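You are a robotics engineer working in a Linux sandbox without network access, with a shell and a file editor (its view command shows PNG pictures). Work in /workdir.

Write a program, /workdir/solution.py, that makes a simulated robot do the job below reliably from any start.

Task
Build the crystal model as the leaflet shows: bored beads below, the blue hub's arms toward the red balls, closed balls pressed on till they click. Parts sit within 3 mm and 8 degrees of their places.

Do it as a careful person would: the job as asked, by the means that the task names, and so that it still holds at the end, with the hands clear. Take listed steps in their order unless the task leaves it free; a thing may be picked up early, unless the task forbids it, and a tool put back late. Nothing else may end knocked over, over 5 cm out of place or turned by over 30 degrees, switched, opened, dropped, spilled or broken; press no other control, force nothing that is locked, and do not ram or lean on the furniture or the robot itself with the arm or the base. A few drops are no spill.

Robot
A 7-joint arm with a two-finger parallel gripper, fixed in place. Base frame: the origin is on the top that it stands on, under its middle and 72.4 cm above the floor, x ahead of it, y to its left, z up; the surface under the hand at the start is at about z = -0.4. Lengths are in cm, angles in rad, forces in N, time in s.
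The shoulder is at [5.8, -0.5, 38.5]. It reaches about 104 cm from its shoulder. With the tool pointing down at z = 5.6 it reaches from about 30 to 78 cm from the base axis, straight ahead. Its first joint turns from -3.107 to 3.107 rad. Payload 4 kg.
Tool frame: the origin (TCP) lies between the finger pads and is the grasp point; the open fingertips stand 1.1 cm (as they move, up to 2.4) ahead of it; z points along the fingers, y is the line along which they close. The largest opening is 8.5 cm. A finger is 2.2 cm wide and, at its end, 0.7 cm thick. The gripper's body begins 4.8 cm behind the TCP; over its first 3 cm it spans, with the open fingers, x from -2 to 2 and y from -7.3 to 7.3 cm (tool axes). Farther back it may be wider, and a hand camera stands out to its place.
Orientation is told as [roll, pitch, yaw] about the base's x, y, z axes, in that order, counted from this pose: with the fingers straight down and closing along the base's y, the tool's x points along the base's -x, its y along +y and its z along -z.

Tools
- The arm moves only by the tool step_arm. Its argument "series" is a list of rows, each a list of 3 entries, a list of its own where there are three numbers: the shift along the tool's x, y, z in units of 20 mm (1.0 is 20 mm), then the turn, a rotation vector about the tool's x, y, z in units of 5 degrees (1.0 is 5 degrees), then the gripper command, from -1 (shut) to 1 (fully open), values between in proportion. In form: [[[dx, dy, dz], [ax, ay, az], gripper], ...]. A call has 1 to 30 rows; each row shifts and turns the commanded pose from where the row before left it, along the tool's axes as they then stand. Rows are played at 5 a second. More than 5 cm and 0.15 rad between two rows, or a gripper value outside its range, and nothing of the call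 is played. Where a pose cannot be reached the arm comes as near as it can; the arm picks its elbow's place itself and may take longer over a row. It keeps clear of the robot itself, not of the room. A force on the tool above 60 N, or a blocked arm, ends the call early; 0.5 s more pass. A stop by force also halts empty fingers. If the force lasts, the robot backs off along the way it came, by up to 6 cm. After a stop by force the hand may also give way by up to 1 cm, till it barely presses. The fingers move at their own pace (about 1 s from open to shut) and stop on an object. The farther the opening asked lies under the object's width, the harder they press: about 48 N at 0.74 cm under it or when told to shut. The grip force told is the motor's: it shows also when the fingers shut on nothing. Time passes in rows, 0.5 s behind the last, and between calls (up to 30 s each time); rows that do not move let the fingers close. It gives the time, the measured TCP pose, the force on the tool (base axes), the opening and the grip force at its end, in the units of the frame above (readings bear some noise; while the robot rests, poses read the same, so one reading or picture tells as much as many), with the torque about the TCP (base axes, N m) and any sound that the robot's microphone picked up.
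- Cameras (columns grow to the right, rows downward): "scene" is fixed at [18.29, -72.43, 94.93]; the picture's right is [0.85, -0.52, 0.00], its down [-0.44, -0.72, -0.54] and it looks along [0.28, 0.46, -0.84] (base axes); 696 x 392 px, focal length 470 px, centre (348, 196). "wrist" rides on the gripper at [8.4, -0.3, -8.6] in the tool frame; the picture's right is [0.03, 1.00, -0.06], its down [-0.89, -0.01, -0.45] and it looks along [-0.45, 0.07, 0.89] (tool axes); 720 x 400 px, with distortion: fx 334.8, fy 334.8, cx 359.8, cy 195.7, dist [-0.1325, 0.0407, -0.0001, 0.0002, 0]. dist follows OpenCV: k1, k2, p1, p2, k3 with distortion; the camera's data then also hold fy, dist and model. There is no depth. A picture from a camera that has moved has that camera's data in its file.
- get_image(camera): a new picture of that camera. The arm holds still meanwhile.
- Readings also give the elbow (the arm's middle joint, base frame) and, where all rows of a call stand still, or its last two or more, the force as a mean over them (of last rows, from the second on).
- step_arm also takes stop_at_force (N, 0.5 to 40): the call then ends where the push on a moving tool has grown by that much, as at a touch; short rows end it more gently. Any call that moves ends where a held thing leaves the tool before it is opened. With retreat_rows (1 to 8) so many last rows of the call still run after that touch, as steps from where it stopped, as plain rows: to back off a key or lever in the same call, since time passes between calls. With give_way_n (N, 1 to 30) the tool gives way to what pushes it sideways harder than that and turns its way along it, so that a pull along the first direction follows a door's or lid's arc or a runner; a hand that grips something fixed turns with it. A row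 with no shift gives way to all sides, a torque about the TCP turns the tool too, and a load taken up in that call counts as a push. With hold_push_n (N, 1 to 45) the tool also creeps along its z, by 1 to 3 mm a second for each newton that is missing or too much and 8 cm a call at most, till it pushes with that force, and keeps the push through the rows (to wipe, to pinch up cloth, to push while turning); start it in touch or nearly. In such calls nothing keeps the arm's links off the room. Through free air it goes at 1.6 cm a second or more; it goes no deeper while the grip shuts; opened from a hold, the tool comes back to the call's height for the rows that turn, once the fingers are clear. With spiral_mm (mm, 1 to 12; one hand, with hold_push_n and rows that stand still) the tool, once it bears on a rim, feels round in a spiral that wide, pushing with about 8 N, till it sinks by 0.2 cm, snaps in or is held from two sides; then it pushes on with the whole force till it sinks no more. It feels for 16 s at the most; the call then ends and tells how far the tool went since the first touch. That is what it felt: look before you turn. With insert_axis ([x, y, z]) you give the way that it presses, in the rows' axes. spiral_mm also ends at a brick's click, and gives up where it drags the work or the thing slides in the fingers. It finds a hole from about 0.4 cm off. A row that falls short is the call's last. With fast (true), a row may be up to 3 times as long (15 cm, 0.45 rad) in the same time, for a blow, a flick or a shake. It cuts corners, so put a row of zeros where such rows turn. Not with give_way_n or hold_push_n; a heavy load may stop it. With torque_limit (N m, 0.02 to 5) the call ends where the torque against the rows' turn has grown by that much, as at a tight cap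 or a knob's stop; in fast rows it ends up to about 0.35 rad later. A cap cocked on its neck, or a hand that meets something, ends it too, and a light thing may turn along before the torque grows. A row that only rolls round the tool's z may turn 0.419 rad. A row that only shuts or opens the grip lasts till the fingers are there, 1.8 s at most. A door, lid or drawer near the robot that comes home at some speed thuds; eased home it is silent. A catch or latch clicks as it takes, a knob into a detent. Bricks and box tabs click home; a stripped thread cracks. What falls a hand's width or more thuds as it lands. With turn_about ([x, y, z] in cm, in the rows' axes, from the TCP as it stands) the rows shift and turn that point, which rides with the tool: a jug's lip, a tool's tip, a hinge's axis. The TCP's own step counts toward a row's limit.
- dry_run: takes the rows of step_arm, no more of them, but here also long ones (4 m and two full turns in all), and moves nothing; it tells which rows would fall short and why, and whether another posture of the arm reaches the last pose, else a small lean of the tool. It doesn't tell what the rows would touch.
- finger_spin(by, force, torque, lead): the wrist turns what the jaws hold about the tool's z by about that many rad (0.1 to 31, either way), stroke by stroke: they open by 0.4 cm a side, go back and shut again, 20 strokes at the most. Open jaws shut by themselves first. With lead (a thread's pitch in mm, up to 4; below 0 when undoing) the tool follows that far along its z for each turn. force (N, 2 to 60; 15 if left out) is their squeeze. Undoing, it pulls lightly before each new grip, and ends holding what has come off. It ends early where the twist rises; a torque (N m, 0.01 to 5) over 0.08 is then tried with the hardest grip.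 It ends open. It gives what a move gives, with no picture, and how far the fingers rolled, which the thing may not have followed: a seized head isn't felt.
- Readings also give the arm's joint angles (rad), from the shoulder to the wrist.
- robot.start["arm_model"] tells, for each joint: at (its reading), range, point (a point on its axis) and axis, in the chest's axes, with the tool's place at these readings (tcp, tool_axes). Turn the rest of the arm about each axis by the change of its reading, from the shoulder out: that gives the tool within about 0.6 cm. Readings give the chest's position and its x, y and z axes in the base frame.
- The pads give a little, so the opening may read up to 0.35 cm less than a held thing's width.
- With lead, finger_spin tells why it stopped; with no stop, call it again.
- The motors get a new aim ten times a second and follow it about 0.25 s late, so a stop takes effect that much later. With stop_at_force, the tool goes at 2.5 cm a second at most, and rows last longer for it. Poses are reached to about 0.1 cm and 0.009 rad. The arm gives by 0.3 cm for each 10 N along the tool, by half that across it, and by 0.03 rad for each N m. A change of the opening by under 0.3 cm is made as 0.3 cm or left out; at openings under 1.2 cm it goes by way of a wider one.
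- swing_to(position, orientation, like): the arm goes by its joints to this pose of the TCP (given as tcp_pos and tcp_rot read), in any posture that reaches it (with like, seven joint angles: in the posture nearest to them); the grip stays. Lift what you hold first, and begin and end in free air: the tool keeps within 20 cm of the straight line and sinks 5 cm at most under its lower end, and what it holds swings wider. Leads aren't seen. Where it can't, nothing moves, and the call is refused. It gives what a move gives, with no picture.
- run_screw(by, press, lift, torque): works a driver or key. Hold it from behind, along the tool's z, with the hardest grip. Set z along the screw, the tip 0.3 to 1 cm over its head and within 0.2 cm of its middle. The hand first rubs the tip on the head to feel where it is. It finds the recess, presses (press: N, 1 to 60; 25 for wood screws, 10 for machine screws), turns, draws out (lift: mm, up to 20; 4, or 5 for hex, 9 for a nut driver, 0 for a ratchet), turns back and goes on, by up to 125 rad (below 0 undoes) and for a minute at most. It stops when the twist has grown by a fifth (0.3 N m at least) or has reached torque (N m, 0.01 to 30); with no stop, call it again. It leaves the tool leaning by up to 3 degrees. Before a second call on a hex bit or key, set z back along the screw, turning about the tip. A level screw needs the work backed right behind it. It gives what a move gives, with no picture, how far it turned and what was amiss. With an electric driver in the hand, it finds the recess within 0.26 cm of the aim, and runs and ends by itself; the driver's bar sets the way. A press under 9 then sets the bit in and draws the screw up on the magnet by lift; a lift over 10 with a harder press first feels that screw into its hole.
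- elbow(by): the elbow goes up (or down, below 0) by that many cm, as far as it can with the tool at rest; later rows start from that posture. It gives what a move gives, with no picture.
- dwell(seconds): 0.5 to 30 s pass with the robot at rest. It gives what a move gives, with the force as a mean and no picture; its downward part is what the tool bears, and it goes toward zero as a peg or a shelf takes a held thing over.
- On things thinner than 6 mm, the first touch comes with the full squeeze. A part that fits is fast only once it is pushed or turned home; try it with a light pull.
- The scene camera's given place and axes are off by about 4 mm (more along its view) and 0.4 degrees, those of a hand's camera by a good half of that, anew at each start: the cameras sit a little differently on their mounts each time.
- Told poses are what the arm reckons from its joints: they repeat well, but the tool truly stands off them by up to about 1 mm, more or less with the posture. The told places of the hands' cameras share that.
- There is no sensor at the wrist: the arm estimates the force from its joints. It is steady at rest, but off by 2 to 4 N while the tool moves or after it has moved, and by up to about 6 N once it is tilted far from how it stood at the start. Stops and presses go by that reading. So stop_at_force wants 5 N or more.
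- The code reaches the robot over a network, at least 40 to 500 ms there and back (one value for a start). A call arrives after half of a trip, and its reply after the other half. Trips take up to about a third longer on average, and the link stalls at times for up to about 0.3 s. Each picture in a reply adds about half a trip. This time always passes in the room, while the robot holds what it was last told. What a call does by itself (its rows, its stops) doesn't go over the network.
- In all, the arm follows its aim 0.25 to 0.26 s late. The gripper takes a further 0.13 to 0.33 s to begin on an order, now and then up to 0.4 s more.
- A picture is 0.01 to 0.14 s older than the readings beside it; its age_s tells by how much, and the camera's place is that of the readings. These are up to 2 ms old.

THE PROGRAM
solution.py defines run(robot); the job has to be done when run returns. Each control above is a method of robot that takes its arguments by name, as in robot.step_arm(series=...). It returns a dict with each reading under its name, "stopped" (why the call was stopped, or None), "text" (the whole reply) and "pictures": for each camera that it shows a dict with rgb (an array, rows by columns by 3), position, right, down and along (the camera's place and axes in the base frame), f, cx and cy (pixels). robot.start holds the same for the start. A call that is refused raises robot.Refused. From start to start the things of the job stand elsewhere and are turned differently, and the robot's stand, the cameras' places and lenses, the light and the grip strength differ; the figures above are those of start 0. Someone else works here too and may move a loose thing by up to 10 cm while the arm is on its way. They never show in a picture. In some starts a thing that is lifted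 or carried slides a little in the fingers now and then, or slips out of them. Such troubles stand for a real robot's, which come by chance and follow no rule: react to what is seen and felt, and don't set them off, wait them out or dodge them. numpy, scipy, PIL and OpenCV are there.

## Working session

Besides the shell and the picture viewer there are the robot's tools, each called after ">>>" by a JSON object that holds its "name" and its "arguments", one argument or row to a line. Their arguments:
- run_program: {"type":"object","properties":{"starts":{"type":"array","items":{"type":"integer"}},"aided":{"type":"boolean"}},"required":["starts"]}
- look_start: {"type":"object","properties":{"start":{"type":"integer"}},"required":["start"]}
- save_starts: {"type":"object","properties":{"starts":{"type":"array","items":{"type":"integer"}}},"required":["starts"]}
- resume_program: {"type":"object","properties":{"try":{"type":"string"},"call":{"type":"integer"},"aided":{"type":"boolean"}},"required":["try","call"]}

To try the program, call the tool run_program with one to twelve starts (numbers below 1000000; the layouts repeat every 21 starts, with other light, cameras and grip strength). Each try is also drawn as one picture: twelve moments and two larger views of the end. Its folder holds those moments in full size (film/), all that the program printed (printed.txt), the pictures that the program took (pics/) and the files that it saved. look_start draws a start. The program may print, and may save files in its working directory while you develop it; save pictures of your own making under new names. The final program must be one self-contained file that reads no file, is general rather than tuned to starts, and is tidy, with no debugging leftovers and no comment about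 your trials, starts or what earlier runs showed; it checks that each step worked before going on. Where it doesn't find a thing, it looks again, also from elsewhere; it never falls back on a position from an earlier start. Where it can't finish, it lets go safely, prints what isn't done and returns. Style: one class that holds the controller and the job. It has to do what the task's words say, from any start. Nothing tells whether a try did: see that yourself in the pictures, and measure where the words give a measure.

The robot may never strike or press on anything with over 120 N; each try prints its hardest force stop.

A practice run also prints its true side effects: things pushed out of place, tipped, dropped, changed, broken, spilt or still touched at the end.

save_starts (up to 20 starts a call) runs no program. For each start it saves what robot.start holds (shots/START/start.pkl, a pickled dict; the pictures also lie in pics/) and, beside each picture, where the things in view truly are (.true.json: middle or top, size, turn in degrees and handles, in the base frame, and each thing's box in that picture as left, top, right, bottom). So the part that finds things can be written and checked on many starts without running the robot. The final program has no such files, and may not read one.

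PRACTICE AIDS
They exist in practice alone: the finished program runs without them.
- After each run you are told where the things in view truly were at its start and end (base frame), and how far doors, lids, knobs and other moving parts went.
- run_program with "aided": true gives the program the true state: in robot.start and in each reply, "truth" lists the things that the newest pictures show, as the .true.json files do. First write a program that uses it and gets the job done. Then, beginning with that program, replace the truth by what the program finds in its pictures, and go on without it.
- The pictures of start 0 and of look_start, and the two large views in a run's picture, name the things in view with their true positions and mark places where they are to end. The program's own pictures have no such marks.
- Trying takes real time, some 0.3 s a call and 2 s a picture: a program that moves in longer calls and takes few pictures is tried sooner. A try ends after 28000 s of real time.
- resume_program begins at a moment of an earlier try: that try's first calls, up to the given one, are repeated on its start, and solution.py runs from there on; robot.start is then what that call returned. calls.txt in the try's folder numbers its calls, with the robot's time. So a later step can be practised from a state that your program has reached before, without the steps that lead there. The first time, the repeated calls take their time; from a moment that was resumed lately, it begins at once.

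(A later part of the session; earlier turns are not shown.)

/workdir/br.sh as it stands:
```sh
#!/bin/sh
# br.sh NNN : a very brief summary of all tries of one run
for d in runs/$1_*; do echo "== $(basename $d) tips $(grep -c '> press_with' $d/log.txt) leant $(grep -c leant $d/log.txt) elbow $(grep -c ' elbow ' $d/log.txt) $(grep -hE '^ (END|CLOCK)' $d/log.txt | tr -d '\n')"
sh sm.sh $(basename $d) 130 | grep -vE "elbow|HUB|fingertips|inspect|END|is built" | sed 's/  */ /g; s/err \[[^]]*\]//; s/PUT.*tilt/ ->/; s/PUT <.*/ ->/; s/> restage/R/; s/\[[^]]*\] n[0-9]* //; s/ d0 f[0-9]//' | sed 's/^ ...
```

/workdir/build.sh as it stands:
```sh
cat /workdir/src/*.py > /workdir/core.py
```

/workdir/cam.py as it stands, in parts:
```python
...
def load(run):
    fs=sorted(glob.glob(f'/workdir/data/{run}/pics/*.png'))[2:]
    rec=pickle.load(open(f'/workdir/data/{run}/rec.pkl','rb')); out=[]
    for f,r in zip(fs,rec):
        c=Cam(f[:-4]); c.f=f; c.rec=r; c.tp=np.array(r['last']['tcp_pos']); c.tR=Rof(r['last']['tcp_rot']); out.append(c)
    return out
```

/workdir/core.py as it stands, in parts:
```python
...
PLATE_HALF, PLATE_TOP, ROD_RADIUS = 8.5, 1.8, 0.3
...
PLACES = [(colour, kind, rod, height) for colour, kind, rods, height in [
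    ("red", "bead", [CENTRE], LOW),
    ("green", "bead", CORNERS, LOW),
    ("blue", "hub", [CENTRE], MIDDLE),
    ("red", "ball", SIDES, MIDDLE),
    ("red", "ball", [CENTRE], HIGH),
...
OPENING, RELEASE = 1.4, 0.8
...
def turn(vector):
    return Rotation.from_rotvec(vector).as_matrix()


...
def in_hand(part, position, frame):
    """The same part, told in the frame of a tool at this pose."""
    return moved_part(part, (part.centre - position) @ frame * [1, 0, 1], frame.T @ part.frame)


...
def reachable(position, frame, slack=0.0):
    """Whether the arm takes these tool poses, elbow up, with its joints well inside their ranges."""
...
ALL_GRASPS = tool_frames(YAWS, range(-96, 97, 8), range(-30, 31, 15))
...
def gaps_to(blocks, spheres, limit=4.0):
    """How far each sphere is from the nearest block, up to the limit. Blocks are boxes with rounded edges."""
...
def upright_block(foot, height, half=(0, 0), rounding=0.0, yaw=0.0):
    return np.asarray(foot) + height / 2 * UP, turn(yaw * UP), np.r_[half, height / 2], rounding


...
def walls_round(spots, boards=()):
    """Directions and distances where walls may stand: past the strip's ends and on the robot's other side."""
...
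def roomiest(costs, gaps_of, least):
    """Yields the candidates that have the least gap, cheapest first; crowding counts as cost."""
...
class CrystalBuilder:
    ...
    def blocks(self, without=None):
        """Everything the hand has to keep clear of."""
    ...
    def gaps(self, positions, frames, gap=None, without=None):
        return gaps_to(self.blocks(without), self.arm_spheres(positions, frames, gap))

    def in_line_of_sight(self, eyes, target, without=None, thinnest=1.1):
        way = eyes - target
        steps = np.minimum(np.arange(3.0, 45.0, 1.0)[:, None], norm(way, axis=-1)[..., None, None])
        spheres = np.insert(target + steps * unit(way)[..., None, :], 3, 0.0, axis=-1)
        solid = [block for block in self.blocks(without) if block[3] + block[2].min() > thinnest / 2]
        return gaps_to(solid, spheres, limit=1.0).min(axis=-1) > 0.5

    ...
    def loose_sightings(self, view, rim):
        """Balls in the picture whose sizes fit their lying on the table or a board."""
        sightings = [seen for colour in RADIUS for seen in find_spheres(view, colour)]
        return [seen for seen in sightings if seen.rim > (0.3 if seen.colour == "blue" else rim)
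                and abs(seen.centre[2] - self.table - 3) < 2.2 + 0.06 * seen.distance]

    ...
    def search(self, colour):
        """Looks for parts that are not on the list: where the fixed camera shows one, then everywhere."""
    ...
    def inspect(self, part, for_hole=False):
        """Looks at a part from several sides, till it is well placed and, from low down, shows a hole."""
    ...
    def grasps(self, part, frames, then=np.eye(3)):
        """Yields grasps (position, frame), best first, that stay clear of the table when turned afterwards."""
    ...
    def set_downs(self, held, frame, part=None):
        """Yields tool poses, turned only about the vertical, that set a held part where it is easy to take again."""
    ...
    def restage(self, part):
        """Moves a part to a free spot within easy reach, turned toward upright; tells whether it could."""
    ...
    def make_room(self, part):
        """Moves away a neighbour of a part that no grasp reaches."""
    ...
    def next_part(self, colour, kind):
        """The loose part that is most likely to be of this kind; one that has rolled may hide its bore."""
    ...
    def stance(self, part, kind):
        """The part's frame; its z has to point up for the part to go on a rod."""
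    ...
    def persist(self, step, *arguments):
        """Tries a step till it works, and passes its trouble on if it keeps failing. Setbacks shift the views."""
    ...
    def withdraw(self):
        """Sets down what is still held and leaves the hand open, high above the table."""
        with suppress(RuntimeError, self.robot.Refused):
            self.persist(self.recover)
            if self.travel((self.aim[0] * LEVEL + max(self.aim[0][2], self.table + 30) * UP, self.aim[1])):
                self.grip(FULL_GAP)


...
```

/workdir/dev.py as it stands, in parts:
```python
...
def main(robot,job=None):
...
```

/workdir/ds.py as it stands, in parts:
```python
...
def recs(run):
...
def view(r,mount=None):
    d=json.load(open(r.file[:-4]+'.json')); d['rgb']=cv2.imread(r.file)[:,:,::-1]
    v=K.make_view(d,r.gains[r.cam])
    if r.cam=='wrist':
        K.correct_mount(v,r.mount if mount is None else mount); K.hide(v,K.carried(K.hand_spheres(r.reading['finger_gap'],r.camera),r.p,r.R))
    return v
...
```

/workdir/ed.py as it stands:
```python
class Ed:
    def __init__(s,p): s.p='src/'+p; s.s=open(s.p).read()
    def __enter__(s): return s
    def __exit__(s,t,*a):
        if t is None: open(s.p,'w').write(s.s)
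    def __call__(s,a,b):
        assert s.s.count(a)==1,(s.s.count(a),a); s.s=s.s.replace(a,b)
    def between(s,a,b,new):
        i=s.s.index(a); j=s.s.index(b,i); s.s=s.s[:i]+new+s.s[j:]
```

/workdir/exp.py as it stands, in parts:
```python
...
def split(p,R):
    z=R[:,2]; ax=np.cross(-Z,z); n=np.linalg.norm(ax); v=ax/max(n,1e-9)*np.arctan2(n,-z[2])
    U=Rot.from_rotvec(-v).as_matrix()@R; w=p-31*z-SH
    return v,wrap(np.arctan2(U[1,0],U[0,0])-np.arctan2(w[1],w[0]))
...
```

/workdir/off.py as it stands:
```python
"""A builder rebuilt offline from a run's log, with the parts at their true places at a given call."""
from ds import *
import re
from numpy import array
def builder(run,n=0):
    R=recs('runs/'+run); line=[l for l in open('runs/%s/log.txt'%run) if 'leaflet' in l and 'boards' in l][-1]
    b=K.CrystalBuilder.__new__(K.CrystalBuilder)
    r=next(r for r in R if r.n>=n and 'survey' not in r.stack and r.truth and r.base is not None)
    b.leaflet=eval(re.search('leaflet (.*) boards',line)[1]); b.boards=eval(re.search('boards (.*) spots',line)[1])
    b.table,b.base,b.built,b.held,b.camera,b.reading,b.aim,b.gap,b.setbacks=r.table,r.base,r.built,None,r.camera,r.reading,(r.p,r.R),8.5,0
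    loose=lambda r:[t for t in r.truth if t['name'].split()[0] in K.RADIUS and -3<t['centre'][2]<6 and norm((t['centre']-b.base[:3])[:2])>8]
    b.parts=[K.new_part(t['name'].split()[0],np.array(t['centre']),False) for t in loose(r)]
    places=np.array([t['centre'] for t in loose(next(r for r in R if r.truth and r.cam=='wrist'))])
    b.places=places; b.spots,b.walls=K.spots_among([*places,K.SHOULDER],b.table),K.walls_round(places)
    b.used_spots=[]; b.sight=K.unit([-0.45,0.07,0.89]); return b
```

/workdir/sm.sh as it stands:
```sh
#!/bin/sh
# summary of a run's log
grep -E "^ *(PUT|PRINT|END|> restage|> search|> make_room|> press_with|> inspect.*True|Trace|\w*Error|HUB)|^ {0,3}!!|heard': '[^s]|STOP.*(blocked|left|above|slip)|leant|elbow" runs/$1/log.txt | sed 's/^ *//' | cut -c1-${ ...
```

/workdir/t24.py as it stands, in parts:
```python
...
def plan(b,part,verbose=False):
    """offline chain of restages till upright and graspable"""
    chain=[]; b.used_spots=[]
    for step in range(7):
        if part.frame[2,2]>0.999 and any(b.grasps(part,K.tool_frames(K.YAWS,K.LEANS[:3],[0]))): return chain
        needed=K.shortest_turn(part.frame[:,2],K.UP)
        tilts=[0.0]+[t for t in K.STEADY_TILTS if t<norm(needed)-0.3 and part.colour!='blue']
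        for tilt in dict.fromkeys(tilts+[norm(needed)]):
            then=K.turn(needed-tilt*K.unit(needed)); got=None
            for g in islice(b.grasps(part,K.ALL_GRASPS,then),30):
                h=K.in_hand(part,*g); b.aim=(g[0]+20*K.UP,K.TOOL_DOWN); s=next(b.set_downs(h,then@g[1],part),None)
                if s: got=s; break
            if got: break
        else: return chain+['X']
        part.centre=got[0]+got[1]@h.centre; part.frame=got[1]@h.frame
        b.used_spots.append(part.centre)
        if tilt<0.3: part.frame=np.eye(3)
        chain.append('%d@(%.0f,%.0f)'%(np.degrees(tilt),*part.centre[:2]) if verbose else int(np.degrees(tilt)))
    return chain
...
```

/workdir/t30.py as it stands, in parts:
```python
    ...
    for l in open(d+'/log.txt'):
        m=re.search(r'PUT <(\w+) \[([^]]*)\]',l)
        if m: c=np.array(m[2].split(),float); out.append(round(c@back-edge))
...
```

View /workdir/runs/039_start408/film.png

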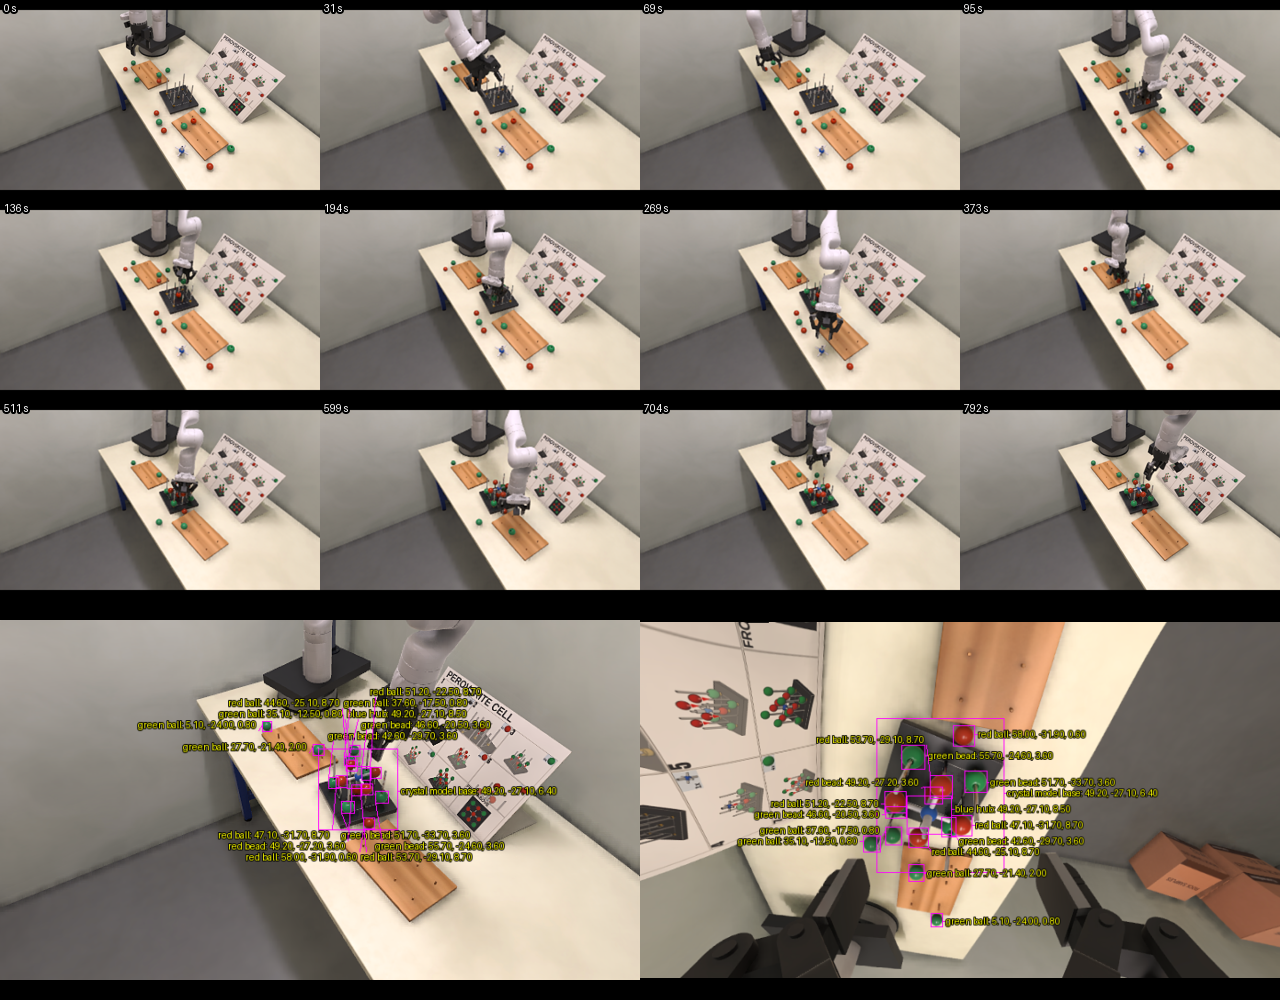

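```bash
cd /workdir && grep -E "restage <red|make_room" runs/039_start408/log.txt | sed 's/^ *//' | sed -n '2,4p;$p'; cat > t32.py <<'E'
from t24 import *
b=builder('039_start408',600); b.walls=K.walls_round(b.places,b.boards)
p=[p for p in b.parts if p.colour=='red'][0]; print(p.centre,b.table)
line=[l for l in open('runs/039_start408/log.txt') if 'restage <red' in l][-1]
for c in (p.centre,np.array(re.search(r'\[([^]]*)\]',line)[1].split(),float)):
    p.centre=c; p.sightings=[1,2]
    print(c,[round(float(K.gaps_to([x],np.r_[c,1.5][None],limit=1.)[0]),2) for x in b.blocks(p) if K.gaps_to([x],np.r_[c,1.5][None],limit=1.)[0]<1])
    print(len(list(islice(b.grasps(p,K.ALL_GRASPS),30))))
    fr=np.tile(K.ALL_GRASPS,(3,1,1)); lift=np.repeat([0,.45,.7],len(K.ALL_GRASPS)); pos=c+lift[:,None]*K.UP-1.15*fr[...,2]
    ok=K.reachable(pos,fr); g=np.concatenate([b.gaps(pos[i:i+500],fr[i:i+500],4.4).min(axis=1) for i in range(0,len(fr),500)])
    for name,m in (('reach',ok),('any',ok|True)):
        k=np.argmax(np.where(m,g,-9)); print(name,g[k].round(2),lift[k],fr[k][:,2],fr[k][:,1],(m&(g>0.2)).sum(),(m&(g>0.1)).sum())
E
python t32.py
```

```text
> restage <red [ 57.94 -31.9    0.58] n5 hole None d0 f1>
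> make_room <red [ 57.94 -31.9    0.58] n5 hole None d0 f1>
> restage <red [ 57.95 -31.89   0.6 ] n8 hole None d0 f2>
> make_room <red [ 57.94 -31.89   0.58] n10 hole None d0 f12>
[ 58.  -31.9   0.6] -0.8089814050185803
[ 58.  -31.9   0.6] [0.0, -0.09, -0.09]
0
reach 0.13 0.7 [-0.17  0.22 -0.96] [-0.39 -0.91 -0.14] 0 2
any 0.24 0.7 [-0.56  0.32 -0.77] [-0.31 -0.94 -0.17] 2 13
[ 57.94 -31.89   0.58] [0.0, -0.11, -0.15]
0
reach 0.07 0.7 [-0.08  0.11 -0.99] [-0.39 -0.92 -0.07] 0 0
any 0.18 0.7 [-0.56  0.32 -0.77] [-0.31 -0.94 -0.17] 0 10
```

```bash
cd /workdir && PYTHONPATH=. python - <<'E'
from ed import Ed
with Ed('e_builder.py') as r:
    r("""        # Where a ball has rolled up against something""","""        blocks.append(upright_block(self.base[:3], PLATE_TOP, (PLATE_HALF + 0.1,) * 2, yaw=self.base[3]))
        # Where a ball has rolled up against something""")
    r("""50, half=(200, 200)))
        blocks.append(upright_block(self.base[:3], PLATE_TOP, (PLATE_HALF + 0.1,) * 2, yaw=self.base[3]))
""","""50, half=(200, 200)))
""")
    r("def grasps(self, part, frames, then=np.eye(3)):","def grasps(self, part, frames, least=CLEARANCES[0], then=np.eye(3)):")
    r("for k in roomiest(costs, room, 0.2):","for k in roomiest(costs, room, least):")
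    r("width + OPENING).min() > 0.25 and","width + OPENING).min() > least + 0.05 and")
    r("def restage(self, part):","def restage(self, part, least=CLEARANCES[0]):")
    r("if next(self.grasps(part, ALL_GRASPS), None) is None:","if not any(self.grasps(part, ALL_GRASPS, least)):")
    r("self.grasps(part, ALL_GRASPS, then)","self.grasps(part, ALL_GRASPS, least, then)")
    r.between("    def make_room(self, part):","    def next_part(self",'''    def make_room(self, part):
        """Moves away a neighbour, if it is the neighbours that keep the hand from a part; tells whether it did."""
        self.inspect(part)
        parts, self.parts = self.parts, [part]
        hemmed_in, self.parts = any(self.grasps(part, ALL_GRASPS)), parts
        for other in sorted(parts, key=lambda p: norm(p.centre - part.centre))[1:4]:
            if hemmed_in and norm(other.centre - part.centre) < 16:
                self.inspect(other)
                other.frame = self.stance(other, "hub" if other.colour == "blue" else "bead")
                if self.restage(other):
                    return True
        return False

''')
    r("""            if not self.restage(part):
                self.make_room(part)
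""","""            if not any(self.restage(part, least) or self.make_room(part) for least in CLEARANCES):
""")
with Ed('a_head.py') as r:
    r("""# The sides that a part is looked at from""","""# The room that the fingers keep as they take a part: as a rule, and where it lies in a tight spot.
CLEARANCES = (0.2, 0.1, 0.0)
# The sides that a part is looked at from""")
E
sh build.sh; grep -n "def make_room" -A16 core.py | tail -5
python - <<'E'
s=open('/workdir/t24.py').read()
s=s.replace("for tilt in dict.fromkeys(tilts+[norm(needed)]):","for least,tilt in K.product([l for l in K.CLEARANCES if any(b.grasps(part,K.ALL_GRASPS,l))],dict.fromkeys(tilts+[norm(needed)])):").replace("K.ALL_GRASPS,then)","K.ALL_GRASPS,least,then)")
open('/workdir/t24.py','w').write(s)
E
sed -i 's/print(len(list(islice(b.grasps(p,K.ALL_GRASPS),30))))/print([len(list(islice(b.grasps(p,K.ALL_GRASPS,l),30))) for l in K.CLEARANCES])/' t32.py; python t32.py; time python t25.py
```

```text
1447-
1448-    def next_part(self, colour, kind):
1449-        """The loose part that is most likely to be of this kind; one that has rolled may hide its bore."""
1450-        def cost(part):
1451-            if kind == "bead":
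[ 58.  -31.9   0.6] -0.8089814050185803
[ 58.  -31.9   0.6] [0.0, 0.0, -0.09]
[0, 1, 16]
reach 0.22 0.7 [-0.17  0.22 -0.96] [-0.39 -0.91 -0.14] 1 2
any 0.31 0.7 [-0.56  0.32 -0.77] [-0.31 -0.94 -0.17] 6 24
[ 57.94 -31.89   0.58] [0.0, 0.0, -0.11]
[0, 1, 12]
reach 0.19 0.7 [-0.17  0.22 -0.96] [-0.39 -0.91 -0.14] 0 1
any 0.29 0.7 [-0.56  0.32 -0.77] [-0.31 -0.94 -0.17] 6 24
360 Counter({2: 169, 1: 121, 0: 31, 3: 22, 'X': 17}) cpu max 38.5
502 green [24. 27.  1.] 78 ['X'] t5 gap -0.1 to [ 50. 200. 100.] stand 12 r 33 base 43
502 red [76. -0.  2.] 124 ['X'] t22 gap -0.1 to [13.  8.  1.] stand 15 r 70 base 29
502 red [75. -6.  2.] 146 ['X'] t13 gap -0.1 to [13.  8.  1.] stand 15 r 69 base 26
504 red [ 98. -19.   1.] 0 ['X'] t0 gap 3.3 to [0. 0. 0.] stand 15 r 93 base 50
505 red [ 96. -39.   1.] 102 ['X'] t0 gap -0.1 to [ 50. 200. 100.] stand 15 r 98 base 60
505 green [31.  1.  1.] 78 ['X'] t3 gap 0.8 to [22. 15.  9.] stand 15 r 25 base 30
506 green [ 84. -58.   1.] 78 ['X'] t0 gap -0.0 to [ 50. 200. 100.] stand 15 r 97 base 59
507 red [40. 52.  1.] 0 ['X'] t33 gap -0.1 to [0. 0. 0.] stand 15 r 62 base 27
507 green [11.  6.  1.] 90 ['X'] t1 gap -0.1 to [11.  3.  4.] stand -0 r 8 base 27
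508 green [10. -9.  1.] 124 ['X'] t2 gap -0.1 to [11.  3.  4.] stand -0 r 10 base 50
508 green [108.  -1.   1.] 90 ['X'] t0 gap 5.4 to [ 50. 200. 100.] stand 15 r 102 base 52
510 green [73. 37.  1.] 60 ['X'] t3 gap -0.1 to [ 50. 200. 100.] stand 15 r 76 base 57
511 green [  6. -11.   1.] 78 ['X'] t2 gap -0.1 to [11.  3.  4.] stand -0 r 11 base 33
511 green [16.  5.  1.] 90 ['X'] t2 gap -0.1 to [24. 15.  9.] stand 3 r 11 base 26
511 red [13.  3.  1.] 102 ['X'] t1 gap 0.5 to [11.  3.  4.] stand 0 r 8 base 27
512 red [29. 51.  1.] 146 ['X'] t7 gap 0.1 to [ 50. 200. 100.] stand 15 r 55 base 60
513 green [-13.  -8.   1.] 124 ['X'] t3 gap -0.1 to [ 50. 200. 100.] stand 2 r 21 base 65
real	5m47.940s
user	9m21.694s
sys	0m44.098s
```

```bash
cd /workdir && cat > t33.py <<'E'
from t24 import *
import os
for f in sorted(glob.glob('v/case_50[257]_*.pkl')+glob.glob('v/case_51[02]_*.pkl')):
    if time.time()-os.path.getmtime(f)>1500: continue
    b=pickle.load(open(f,'rb')); p=b.parts[-1]
    gs=[list(islice(b.grasps(p,K.ALL_GRASPS,l),30)) for l in K.CLEARANCES]
    print(f,p.colour,p.centre,[len(g) for g in gs],[(round(norm(o.centre-p.centre),1),o.colour) for o in b.parts[:-1] if norm(o.centre-p.centre)<9])
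    for g in gs[-1][:2]:
        h=K.in_hand(p,*g); print('   z',g[1][:,2],'y',g[1][:,1],'held',h.centre,any(b.set_downs(h,g[1],p)))
    b.parts=[p]; print('   alone',any(b.grasps(p,K.ALL_GRASPS))); b.walls=b.walls[-1:]; print('   no end walls',any(b.grasps(p,K.ALL_GRASPS)))
E
python t33.py
```

```text
v/case_502_12.pkl green [24.27 27.27  0.87] [0, 0, 0] []
   alone False
   no end walls False
v/case_502_15.pkl red [76.35 -0.4   1.87] [0, 0, 0] [(np.float64(4.4), 'blue')]
   alone True
   no end walls True
v/case_502_26.pkl red [74.55 -5.59  1.87] [0, 0, 0] [(np.float64(3.0), 'blue'), (np.float64(7.4), 'red')]
   alone True
   no end walls True
v/case_505_25.pkl green [30.98  1.05  0.8 ] [0, 0, 0] []
   alone False
   no end walls False
v/case_505_6.pkl red [ 95.66 -38.52   0.6 ] [0, 0, 0] []
   alone False
   no end walls False
v/case_507_1.pkl red [40.42 51.89  1.26] [0, 0, 0] [(np.float64(3.0), 'blue'), (np.float64(6.4), 'green')]
   alone True
   no end walls True
v/case_507_29.pkl green [11.49  5.93  1.46] [0, 0, 0] []
   alone False
   no end walls False
v/case_510_19.pkl green [72.93 36.79  0.65] [0, 0, 0] []
   alone False
   no end walls False
v/case_512_6.pkl red [28.67 50.63  1.13] [0, 0, 0] []
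   alone False
   no end walls False
```

```bash
cd /workdir && cat > solution.py <<'E'
import sys
sys.path.insert(0,'/workdir')
import dev, core as K
def job(b,log,true):
    b.built=[(c,r,h) for c,k,r,h in K.PLACES[:10]]
    b.persist(b.survey)
    for place in K.PLACES[10:]:
        b.persist(b.add,*place)
        if not b.clicked: b.persist(b.press_with_fingertips,place[0],*place[2:])
    b.withdraw()
def run(robot):
    dev.main(robot,job)
E
tail -3 runs/039_start408/calls.txt
```

```text
625 789.7 s dry_run
626 791.3 s step_arm
627 792.1 s step_arm
```

>>> {"name": "resume_program", "arguments": {
  "try": "039_start408",
  "call": 626,
  "aided": true
}}

```text
start 408: the program crashed; ended at 791 s after 0 calls; force stops 0; side effects: none; picture: runs/040_start408/film.png
truly, at the start (base frame, cm): crystal model base middle [49.2, -27.1, 6.4], turned -24.0 degrees; green bead middle [20.4, -33.6, 0.8], turned -136.0 degrees; green bead middle [27.3, -13.0, 0.8], turned 173.0 degrees; green bead middle [64.5, -24.6, 0.8], turned -14.0 degrees; green bead middle [87.2, -33.8, 0.8], turned -27.0 degrees; red bead middle [65.8, -34.3, 1.7], turned 64.0 degrees; blue hub middle [72.7, -51.4, 2.8], turned 11.0 degrees; green ball middle [5.1, -24.0, 0.8], turned 66.0 degrees; green ball middle [64.5, -40.2, 2.0], turned 164.0 degrees; green ball middle [53.5, -46.6, 0.8], turned 99.0 degrees; green ball middle [27.7, -21.4, 2.0], turned -15.0 degrees; red ball middle [31.8, -25.4, 1.8], turned 55.0 degrees; red ball middle [6.5, -32.0, 0.6], turned -29.0 degrees; red ball middle [58.7, -48.4, 0.6], turned 176.0 degrees; red ball middle [85.4, -47.4, 0.6], turned 176.0 degrees; red ball middle [48.1, -43.3, 0.6], turned 102.0 degrees
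truly, at the end (base frame, cm): crystal model base middle [49.2, -27.1, 6.4], turned -24.0 degrees; green bead middle [51.7, -33.7, 3.6], turned -77.0 degrees; green bead middle [42.6, -29.7, 3.6], turned -178.0 degrees; green bead middle [46.6, -20.5, 3.6], turned -13.0 degrees; green bead middle [55.7, -24.6, 3.6], turned 43.0 degrees; red bead middle [49.2, -27.2, 3.6], turned 58.0 degrees; blue hub middle [49.2, -27.1, 8.5], turned 156.0 degrees; green ball middle [5.1, -24.0, 0.8], turned 66.0 degrees; green ball middle [35.1, -12.5, 0.8], turned 136.0 degrees; green ball middle [37.6, -17.5, 0.8], turned -161.0 degrees; green ball middle [27.7, -21.4, 2.0], turned -15.0 degrees; red ball middle [44.6, -25.1, 8.7], turned 91.0 degrees; red ball middle [53.7, -29.1, 8.7], turned 18.0 degrees; red ball middle [47.1, -31.7, 8.7], turned -103.0 degrees; red ball middle [58.0, -31.9, 0.6], turned -91.0 degrees; red ball middle [51.2, -22.5, 8.7], turned 65.0 degrees
Traceback (most recent call last):
  File "solution.py", line 12, in run
    dev.main(robot,job)
    ~~~~~~~~^^^^^^^^^^^
  File "/workdir/dev.py", line 74, in main
    b=B(r)
  File "/workdir/core.py", line 908, in __init__
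    self.camera = (pictures["wrist"]["position"] - position) @ frame
                   ~~~~~~~~^^^^^^^^^
KeyError: 'wrist'
```

```bash
cd /workdir && sed -i "s/^    dev.main(robot,job)/    robot.start['pictures']={c:robot.get_image(camera=c)['pictures'][c] for c in ('scene','wrist')}\n    dev.main(robot,job)/" solution.py && cp solution.py stub3.py
```

```text
(no output)
```

>>> {"name": "resume_program", "arguments": {
  "try": "039_start408",
  "call": 626,
  "aided": true
}}

```text
start 408: the program ran to its end; ended at 1536 s after 609 calls; force stops 0; side effects: none; picture: runs/041_start408/film.png
truly, at the start (base frame, cm): crystal model base middle [49.2, -27.1, 6.4], turned -24.0 degrees; green bead middle [20.4, -33.6, 0.8], turned -136.0 degrees; green bead middle [27.3, -13.0, 0.8], turned 173.0 degrees; green bead middle [64.5, -24.6, 0.8], turned -14.0 degrees; green bead middle [87.2, -33.8, 0.8], turned -27.0 degrees; red bead middle [65.8, -34.3, 1.7], turned 64.0 degrees; blue hub middle [72.7, -51.4, 2.8], turned 11.0 degrees; green ball middle [5.1, -24.0, 0.8], turned 66.0 degrees; green ball middle [64.5, -40.2, 2.0], turned 164.0 degrees; green ball middle [53.5, -46.6, 0.8], turned 99.0 degrees; green ball middle [27.7, -21.4, 2.0], turned -15.0 degrees; red ball middle [31.8, -25.4, 1.8], turned 55.0 degrees; red ball middle [6.5, -32.0, 0.6], turned -29.0 degrees; red ball middle [58.7, -48.4, 0.6], turned 176.0 degrees; red ball middle [85.4, -47.4, 0.6], turned 176.0 degrees; red ball middle [48.1, -43.3, 0.6], turned 102.0 degrees
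truly, at the end (base frame, cm): crystal model base middle [49.2, -27.1, 6.4], turned -24.0 degrees; green bead middle [51.7, -33.7, 3.6], turned -77.0 degrees; green bead middle [42.6, -29.7, 3.6], turned -178.0 degrees; green bead middle [46.6, -20.5, 3.6], turned -13.0 degrees; green bead middle [55.7, -24.6, 3.6], turned 43.0 degrees; red bead middle [49.1, -27.2, 3.6], turned 58.0 degrees; blue hub middle [49.2, -27.1, 8.5], turned 156.0 degrees; green ball middle [51.7, -33.7, 13.7], turned 115.0 degrees; green ball middle [55.8, -24.6, 13.7], turned 76.0 degrees; green ball middle [46.6, -20.5, 13.7], turned -163.0 degrees; green ball middle [42.6, -29.7, 13.7], turned -10.0 degrees; red ball middle [44.6, -25.1, 8.7], turned 91.0 degrees; red ball middle [53.7, -29.1, 8.7], turned 18.0 degrees; red ball middle [47.1, -31.7, 8.7], turned -103.0 degrees; red ball middle [49.2, -27.1, 13.7], turned -122.0 degrees; red ball middle [51.2, -22.5, 8.7], turned 65.0 degrees
```

```bash
cd /workdir && sh br.sh 041 1200
```

```text
== 041_start408 tips 0 leant 0 elbow 18  CLOCK 1536.3 END built 15 cpu 102
!! the base was not found;!! a red ball does not go on its rod; -> 75;R <red hole 104> 0.20; -> 75;R <red hole 101> 0.20;!! a part is not where it was;R <red hole 101> 0.20; -> 0;R <green hole 120> 0.20; -> 0;
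```

```bash
cd /workdir; cat > t34.py <<'E'
import os; os.environ['OMP_NUM_THREADS']=os.environ['OPENBLAS_NUM_THREADS']='1'
from off import *
from multiprocessing import Pool
def job(run):
    b=builder(run,0); b.parts=[]; out=[]; n=0
    for r in recs('runs/'+run)[:200]:
        if r.cam!='wrist' or r.base is None: continue
        v=view(r); b.base=r.base; n+=1
        for s in b.loose_sightings(v,0.4):
            q=(s.centre-r.base[:3])@K.turn(r.base[3]*K.UP)
            if np.abs(q[:2]).max()<9 and q[2]<2.6 and b.in_line_of_sight(v.position,s.centre):
                near=min(norm(np.cross(np.array(t['centre'])-s.centre,s.ray)) for t in r.truth if s.colour in t['name'])
                if near>1.2: out.append((run,r.n,s.colour,q.round(1),round(s.rim,2)))
    return n,out
if __name__=='__main__':
    runs=[d.split('/')[1] for d in sorted(glob.glob('runs/03[349]_*'))]
    with Pool(os.cpu_count()) as P: res=P.map(job,runs)
    print(sum(r[0] for r in res),'pictures')
    for r in res:
        for o in r[1]: print(*o)
E
time python t34.py
```

```text
2571 pictures
033_start505 487 blue [-1.8 -0.9 -0.4] 0.32
real	3m11.298s
user	5m58.518s
sys	0m2.445s
```

```bash
cd /workdir && sh build.sh && cp core.py solution.py && awk 'length>120{print FNR": "length}' solution.py; python -c "import solution" && diff v/core_037.py solution.py
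```

```text
55a56,57
> # The room that the fingers keep as they take a part: as a rule, and where it lies in a tight spot.
> CLEARANCES = (0.2, 0.1, 0.0)
1033a1036
>         blocks.append(upright_block(self.base[:3], PLATE_TOP, (PLATE_HALF + 0.1,) * 2, yaw=self.base[3]))
1038d1040
<         blocks.append(upright_block(self.base[:3], PLATE_TOP, (PLATE_HALF + 0.1,) * 2, yaw=self.base[3]))
1295c1297
<     def grasps(self, part, frames, then=np.eye(3)):
---
>     def grasps(self, part, frames, least=CLEARANCES[0], then=np.eye(3)):
1317c1319
<         for k in roomiest(costs, room, 0.2):
---
>         for k in roomiest(costs, room, least):
1322c1324
<             if (self.gaps(*way, width + OPENING).min() > 0.25 and reachable(*back, slack=0.1)
---
>             if (self.gaps(*way, width + OPENING).min() > least + 0.05 and reachable(*back, slack=0.1)
1386c1388,1390
<         costs -= (spots + 15 * frames[..., 2]) @ self.walls[-1][0] / 40
---
>         inward = self.walls[-1][0]
>         costs += 2 * np.exp((min(self.spots @ inward) - spots @ inward) / 8)
>         costs -= (spots + 15 * frames[..., 2]) @ inward / 40
1415c1419
<     def restage(self, part):
---
>     def restage(self, part, least=CLEARANCES[0]):
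1417c1421
<         if next(self.grasps(part, ALL_GRASPS), None) is None:
---
>         if not any(self.grasps(part, ALL_GRASPS, least)):
1423c1427
<             grasps = (grasp for grasp in islice(self.grasps(part, ALL_GRASPS, then), 30)
---
>             grasps = (grasp for grasp in islice(self.grasps(part, ALL_GRASPS, least, then), 30)
1432c1436
<         """Moves away a neighbour of a part that no grasp reaches."""
---
>         """Moves away a neighbour, if it is the neighbours that keep the hand from a part; tells whether it did."""
1434,1435c1438,1441
<         for other in sorted(self.parts, key=lambda p: norm(p.centre - part.centre))[1:4]:
<             if norm(other.centre - part.centre) < 16:
---
>         parts, self.parts = self.parts, [part]
>         hemmed_in, self.parts = any(self.grasps(part, ALL_GRASPS)), parts
>         for other in sorted(parts, key=lambda p: norm(p.centre - part.centre))[1:4]:
>             if hemmed_in and norm(other.centre - part.centre) < 16:
1439c1445,1446
<                     return
---
>                     return True
>         return False
1442c1449
<         """The loose part that is most likely to be of this kind."""
---
>         """The loose part that is most likely to be of this kind; one that has rolled may hide its bore."""
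1445c1452,1453
<                 unfit = 8 + 90 * part.examined if part.hole is None else 4 * (angle(part.hole, UP) > 0.25)
---
>                 unfit = 8 if part.hole is None else 4 * (angle(part.hole, UP) > 0.25)
>                 unfit = unfit * (0.4 if part.rolled else 1) + 90 * (part.hole is None and part.examined)
1496,1497c1504
<             if not self.restage(part):
<                 self.make_room(part)
---
>             if not any(self.restage(part, least) or self.make_room(part) for least in CLEARANCES):
```

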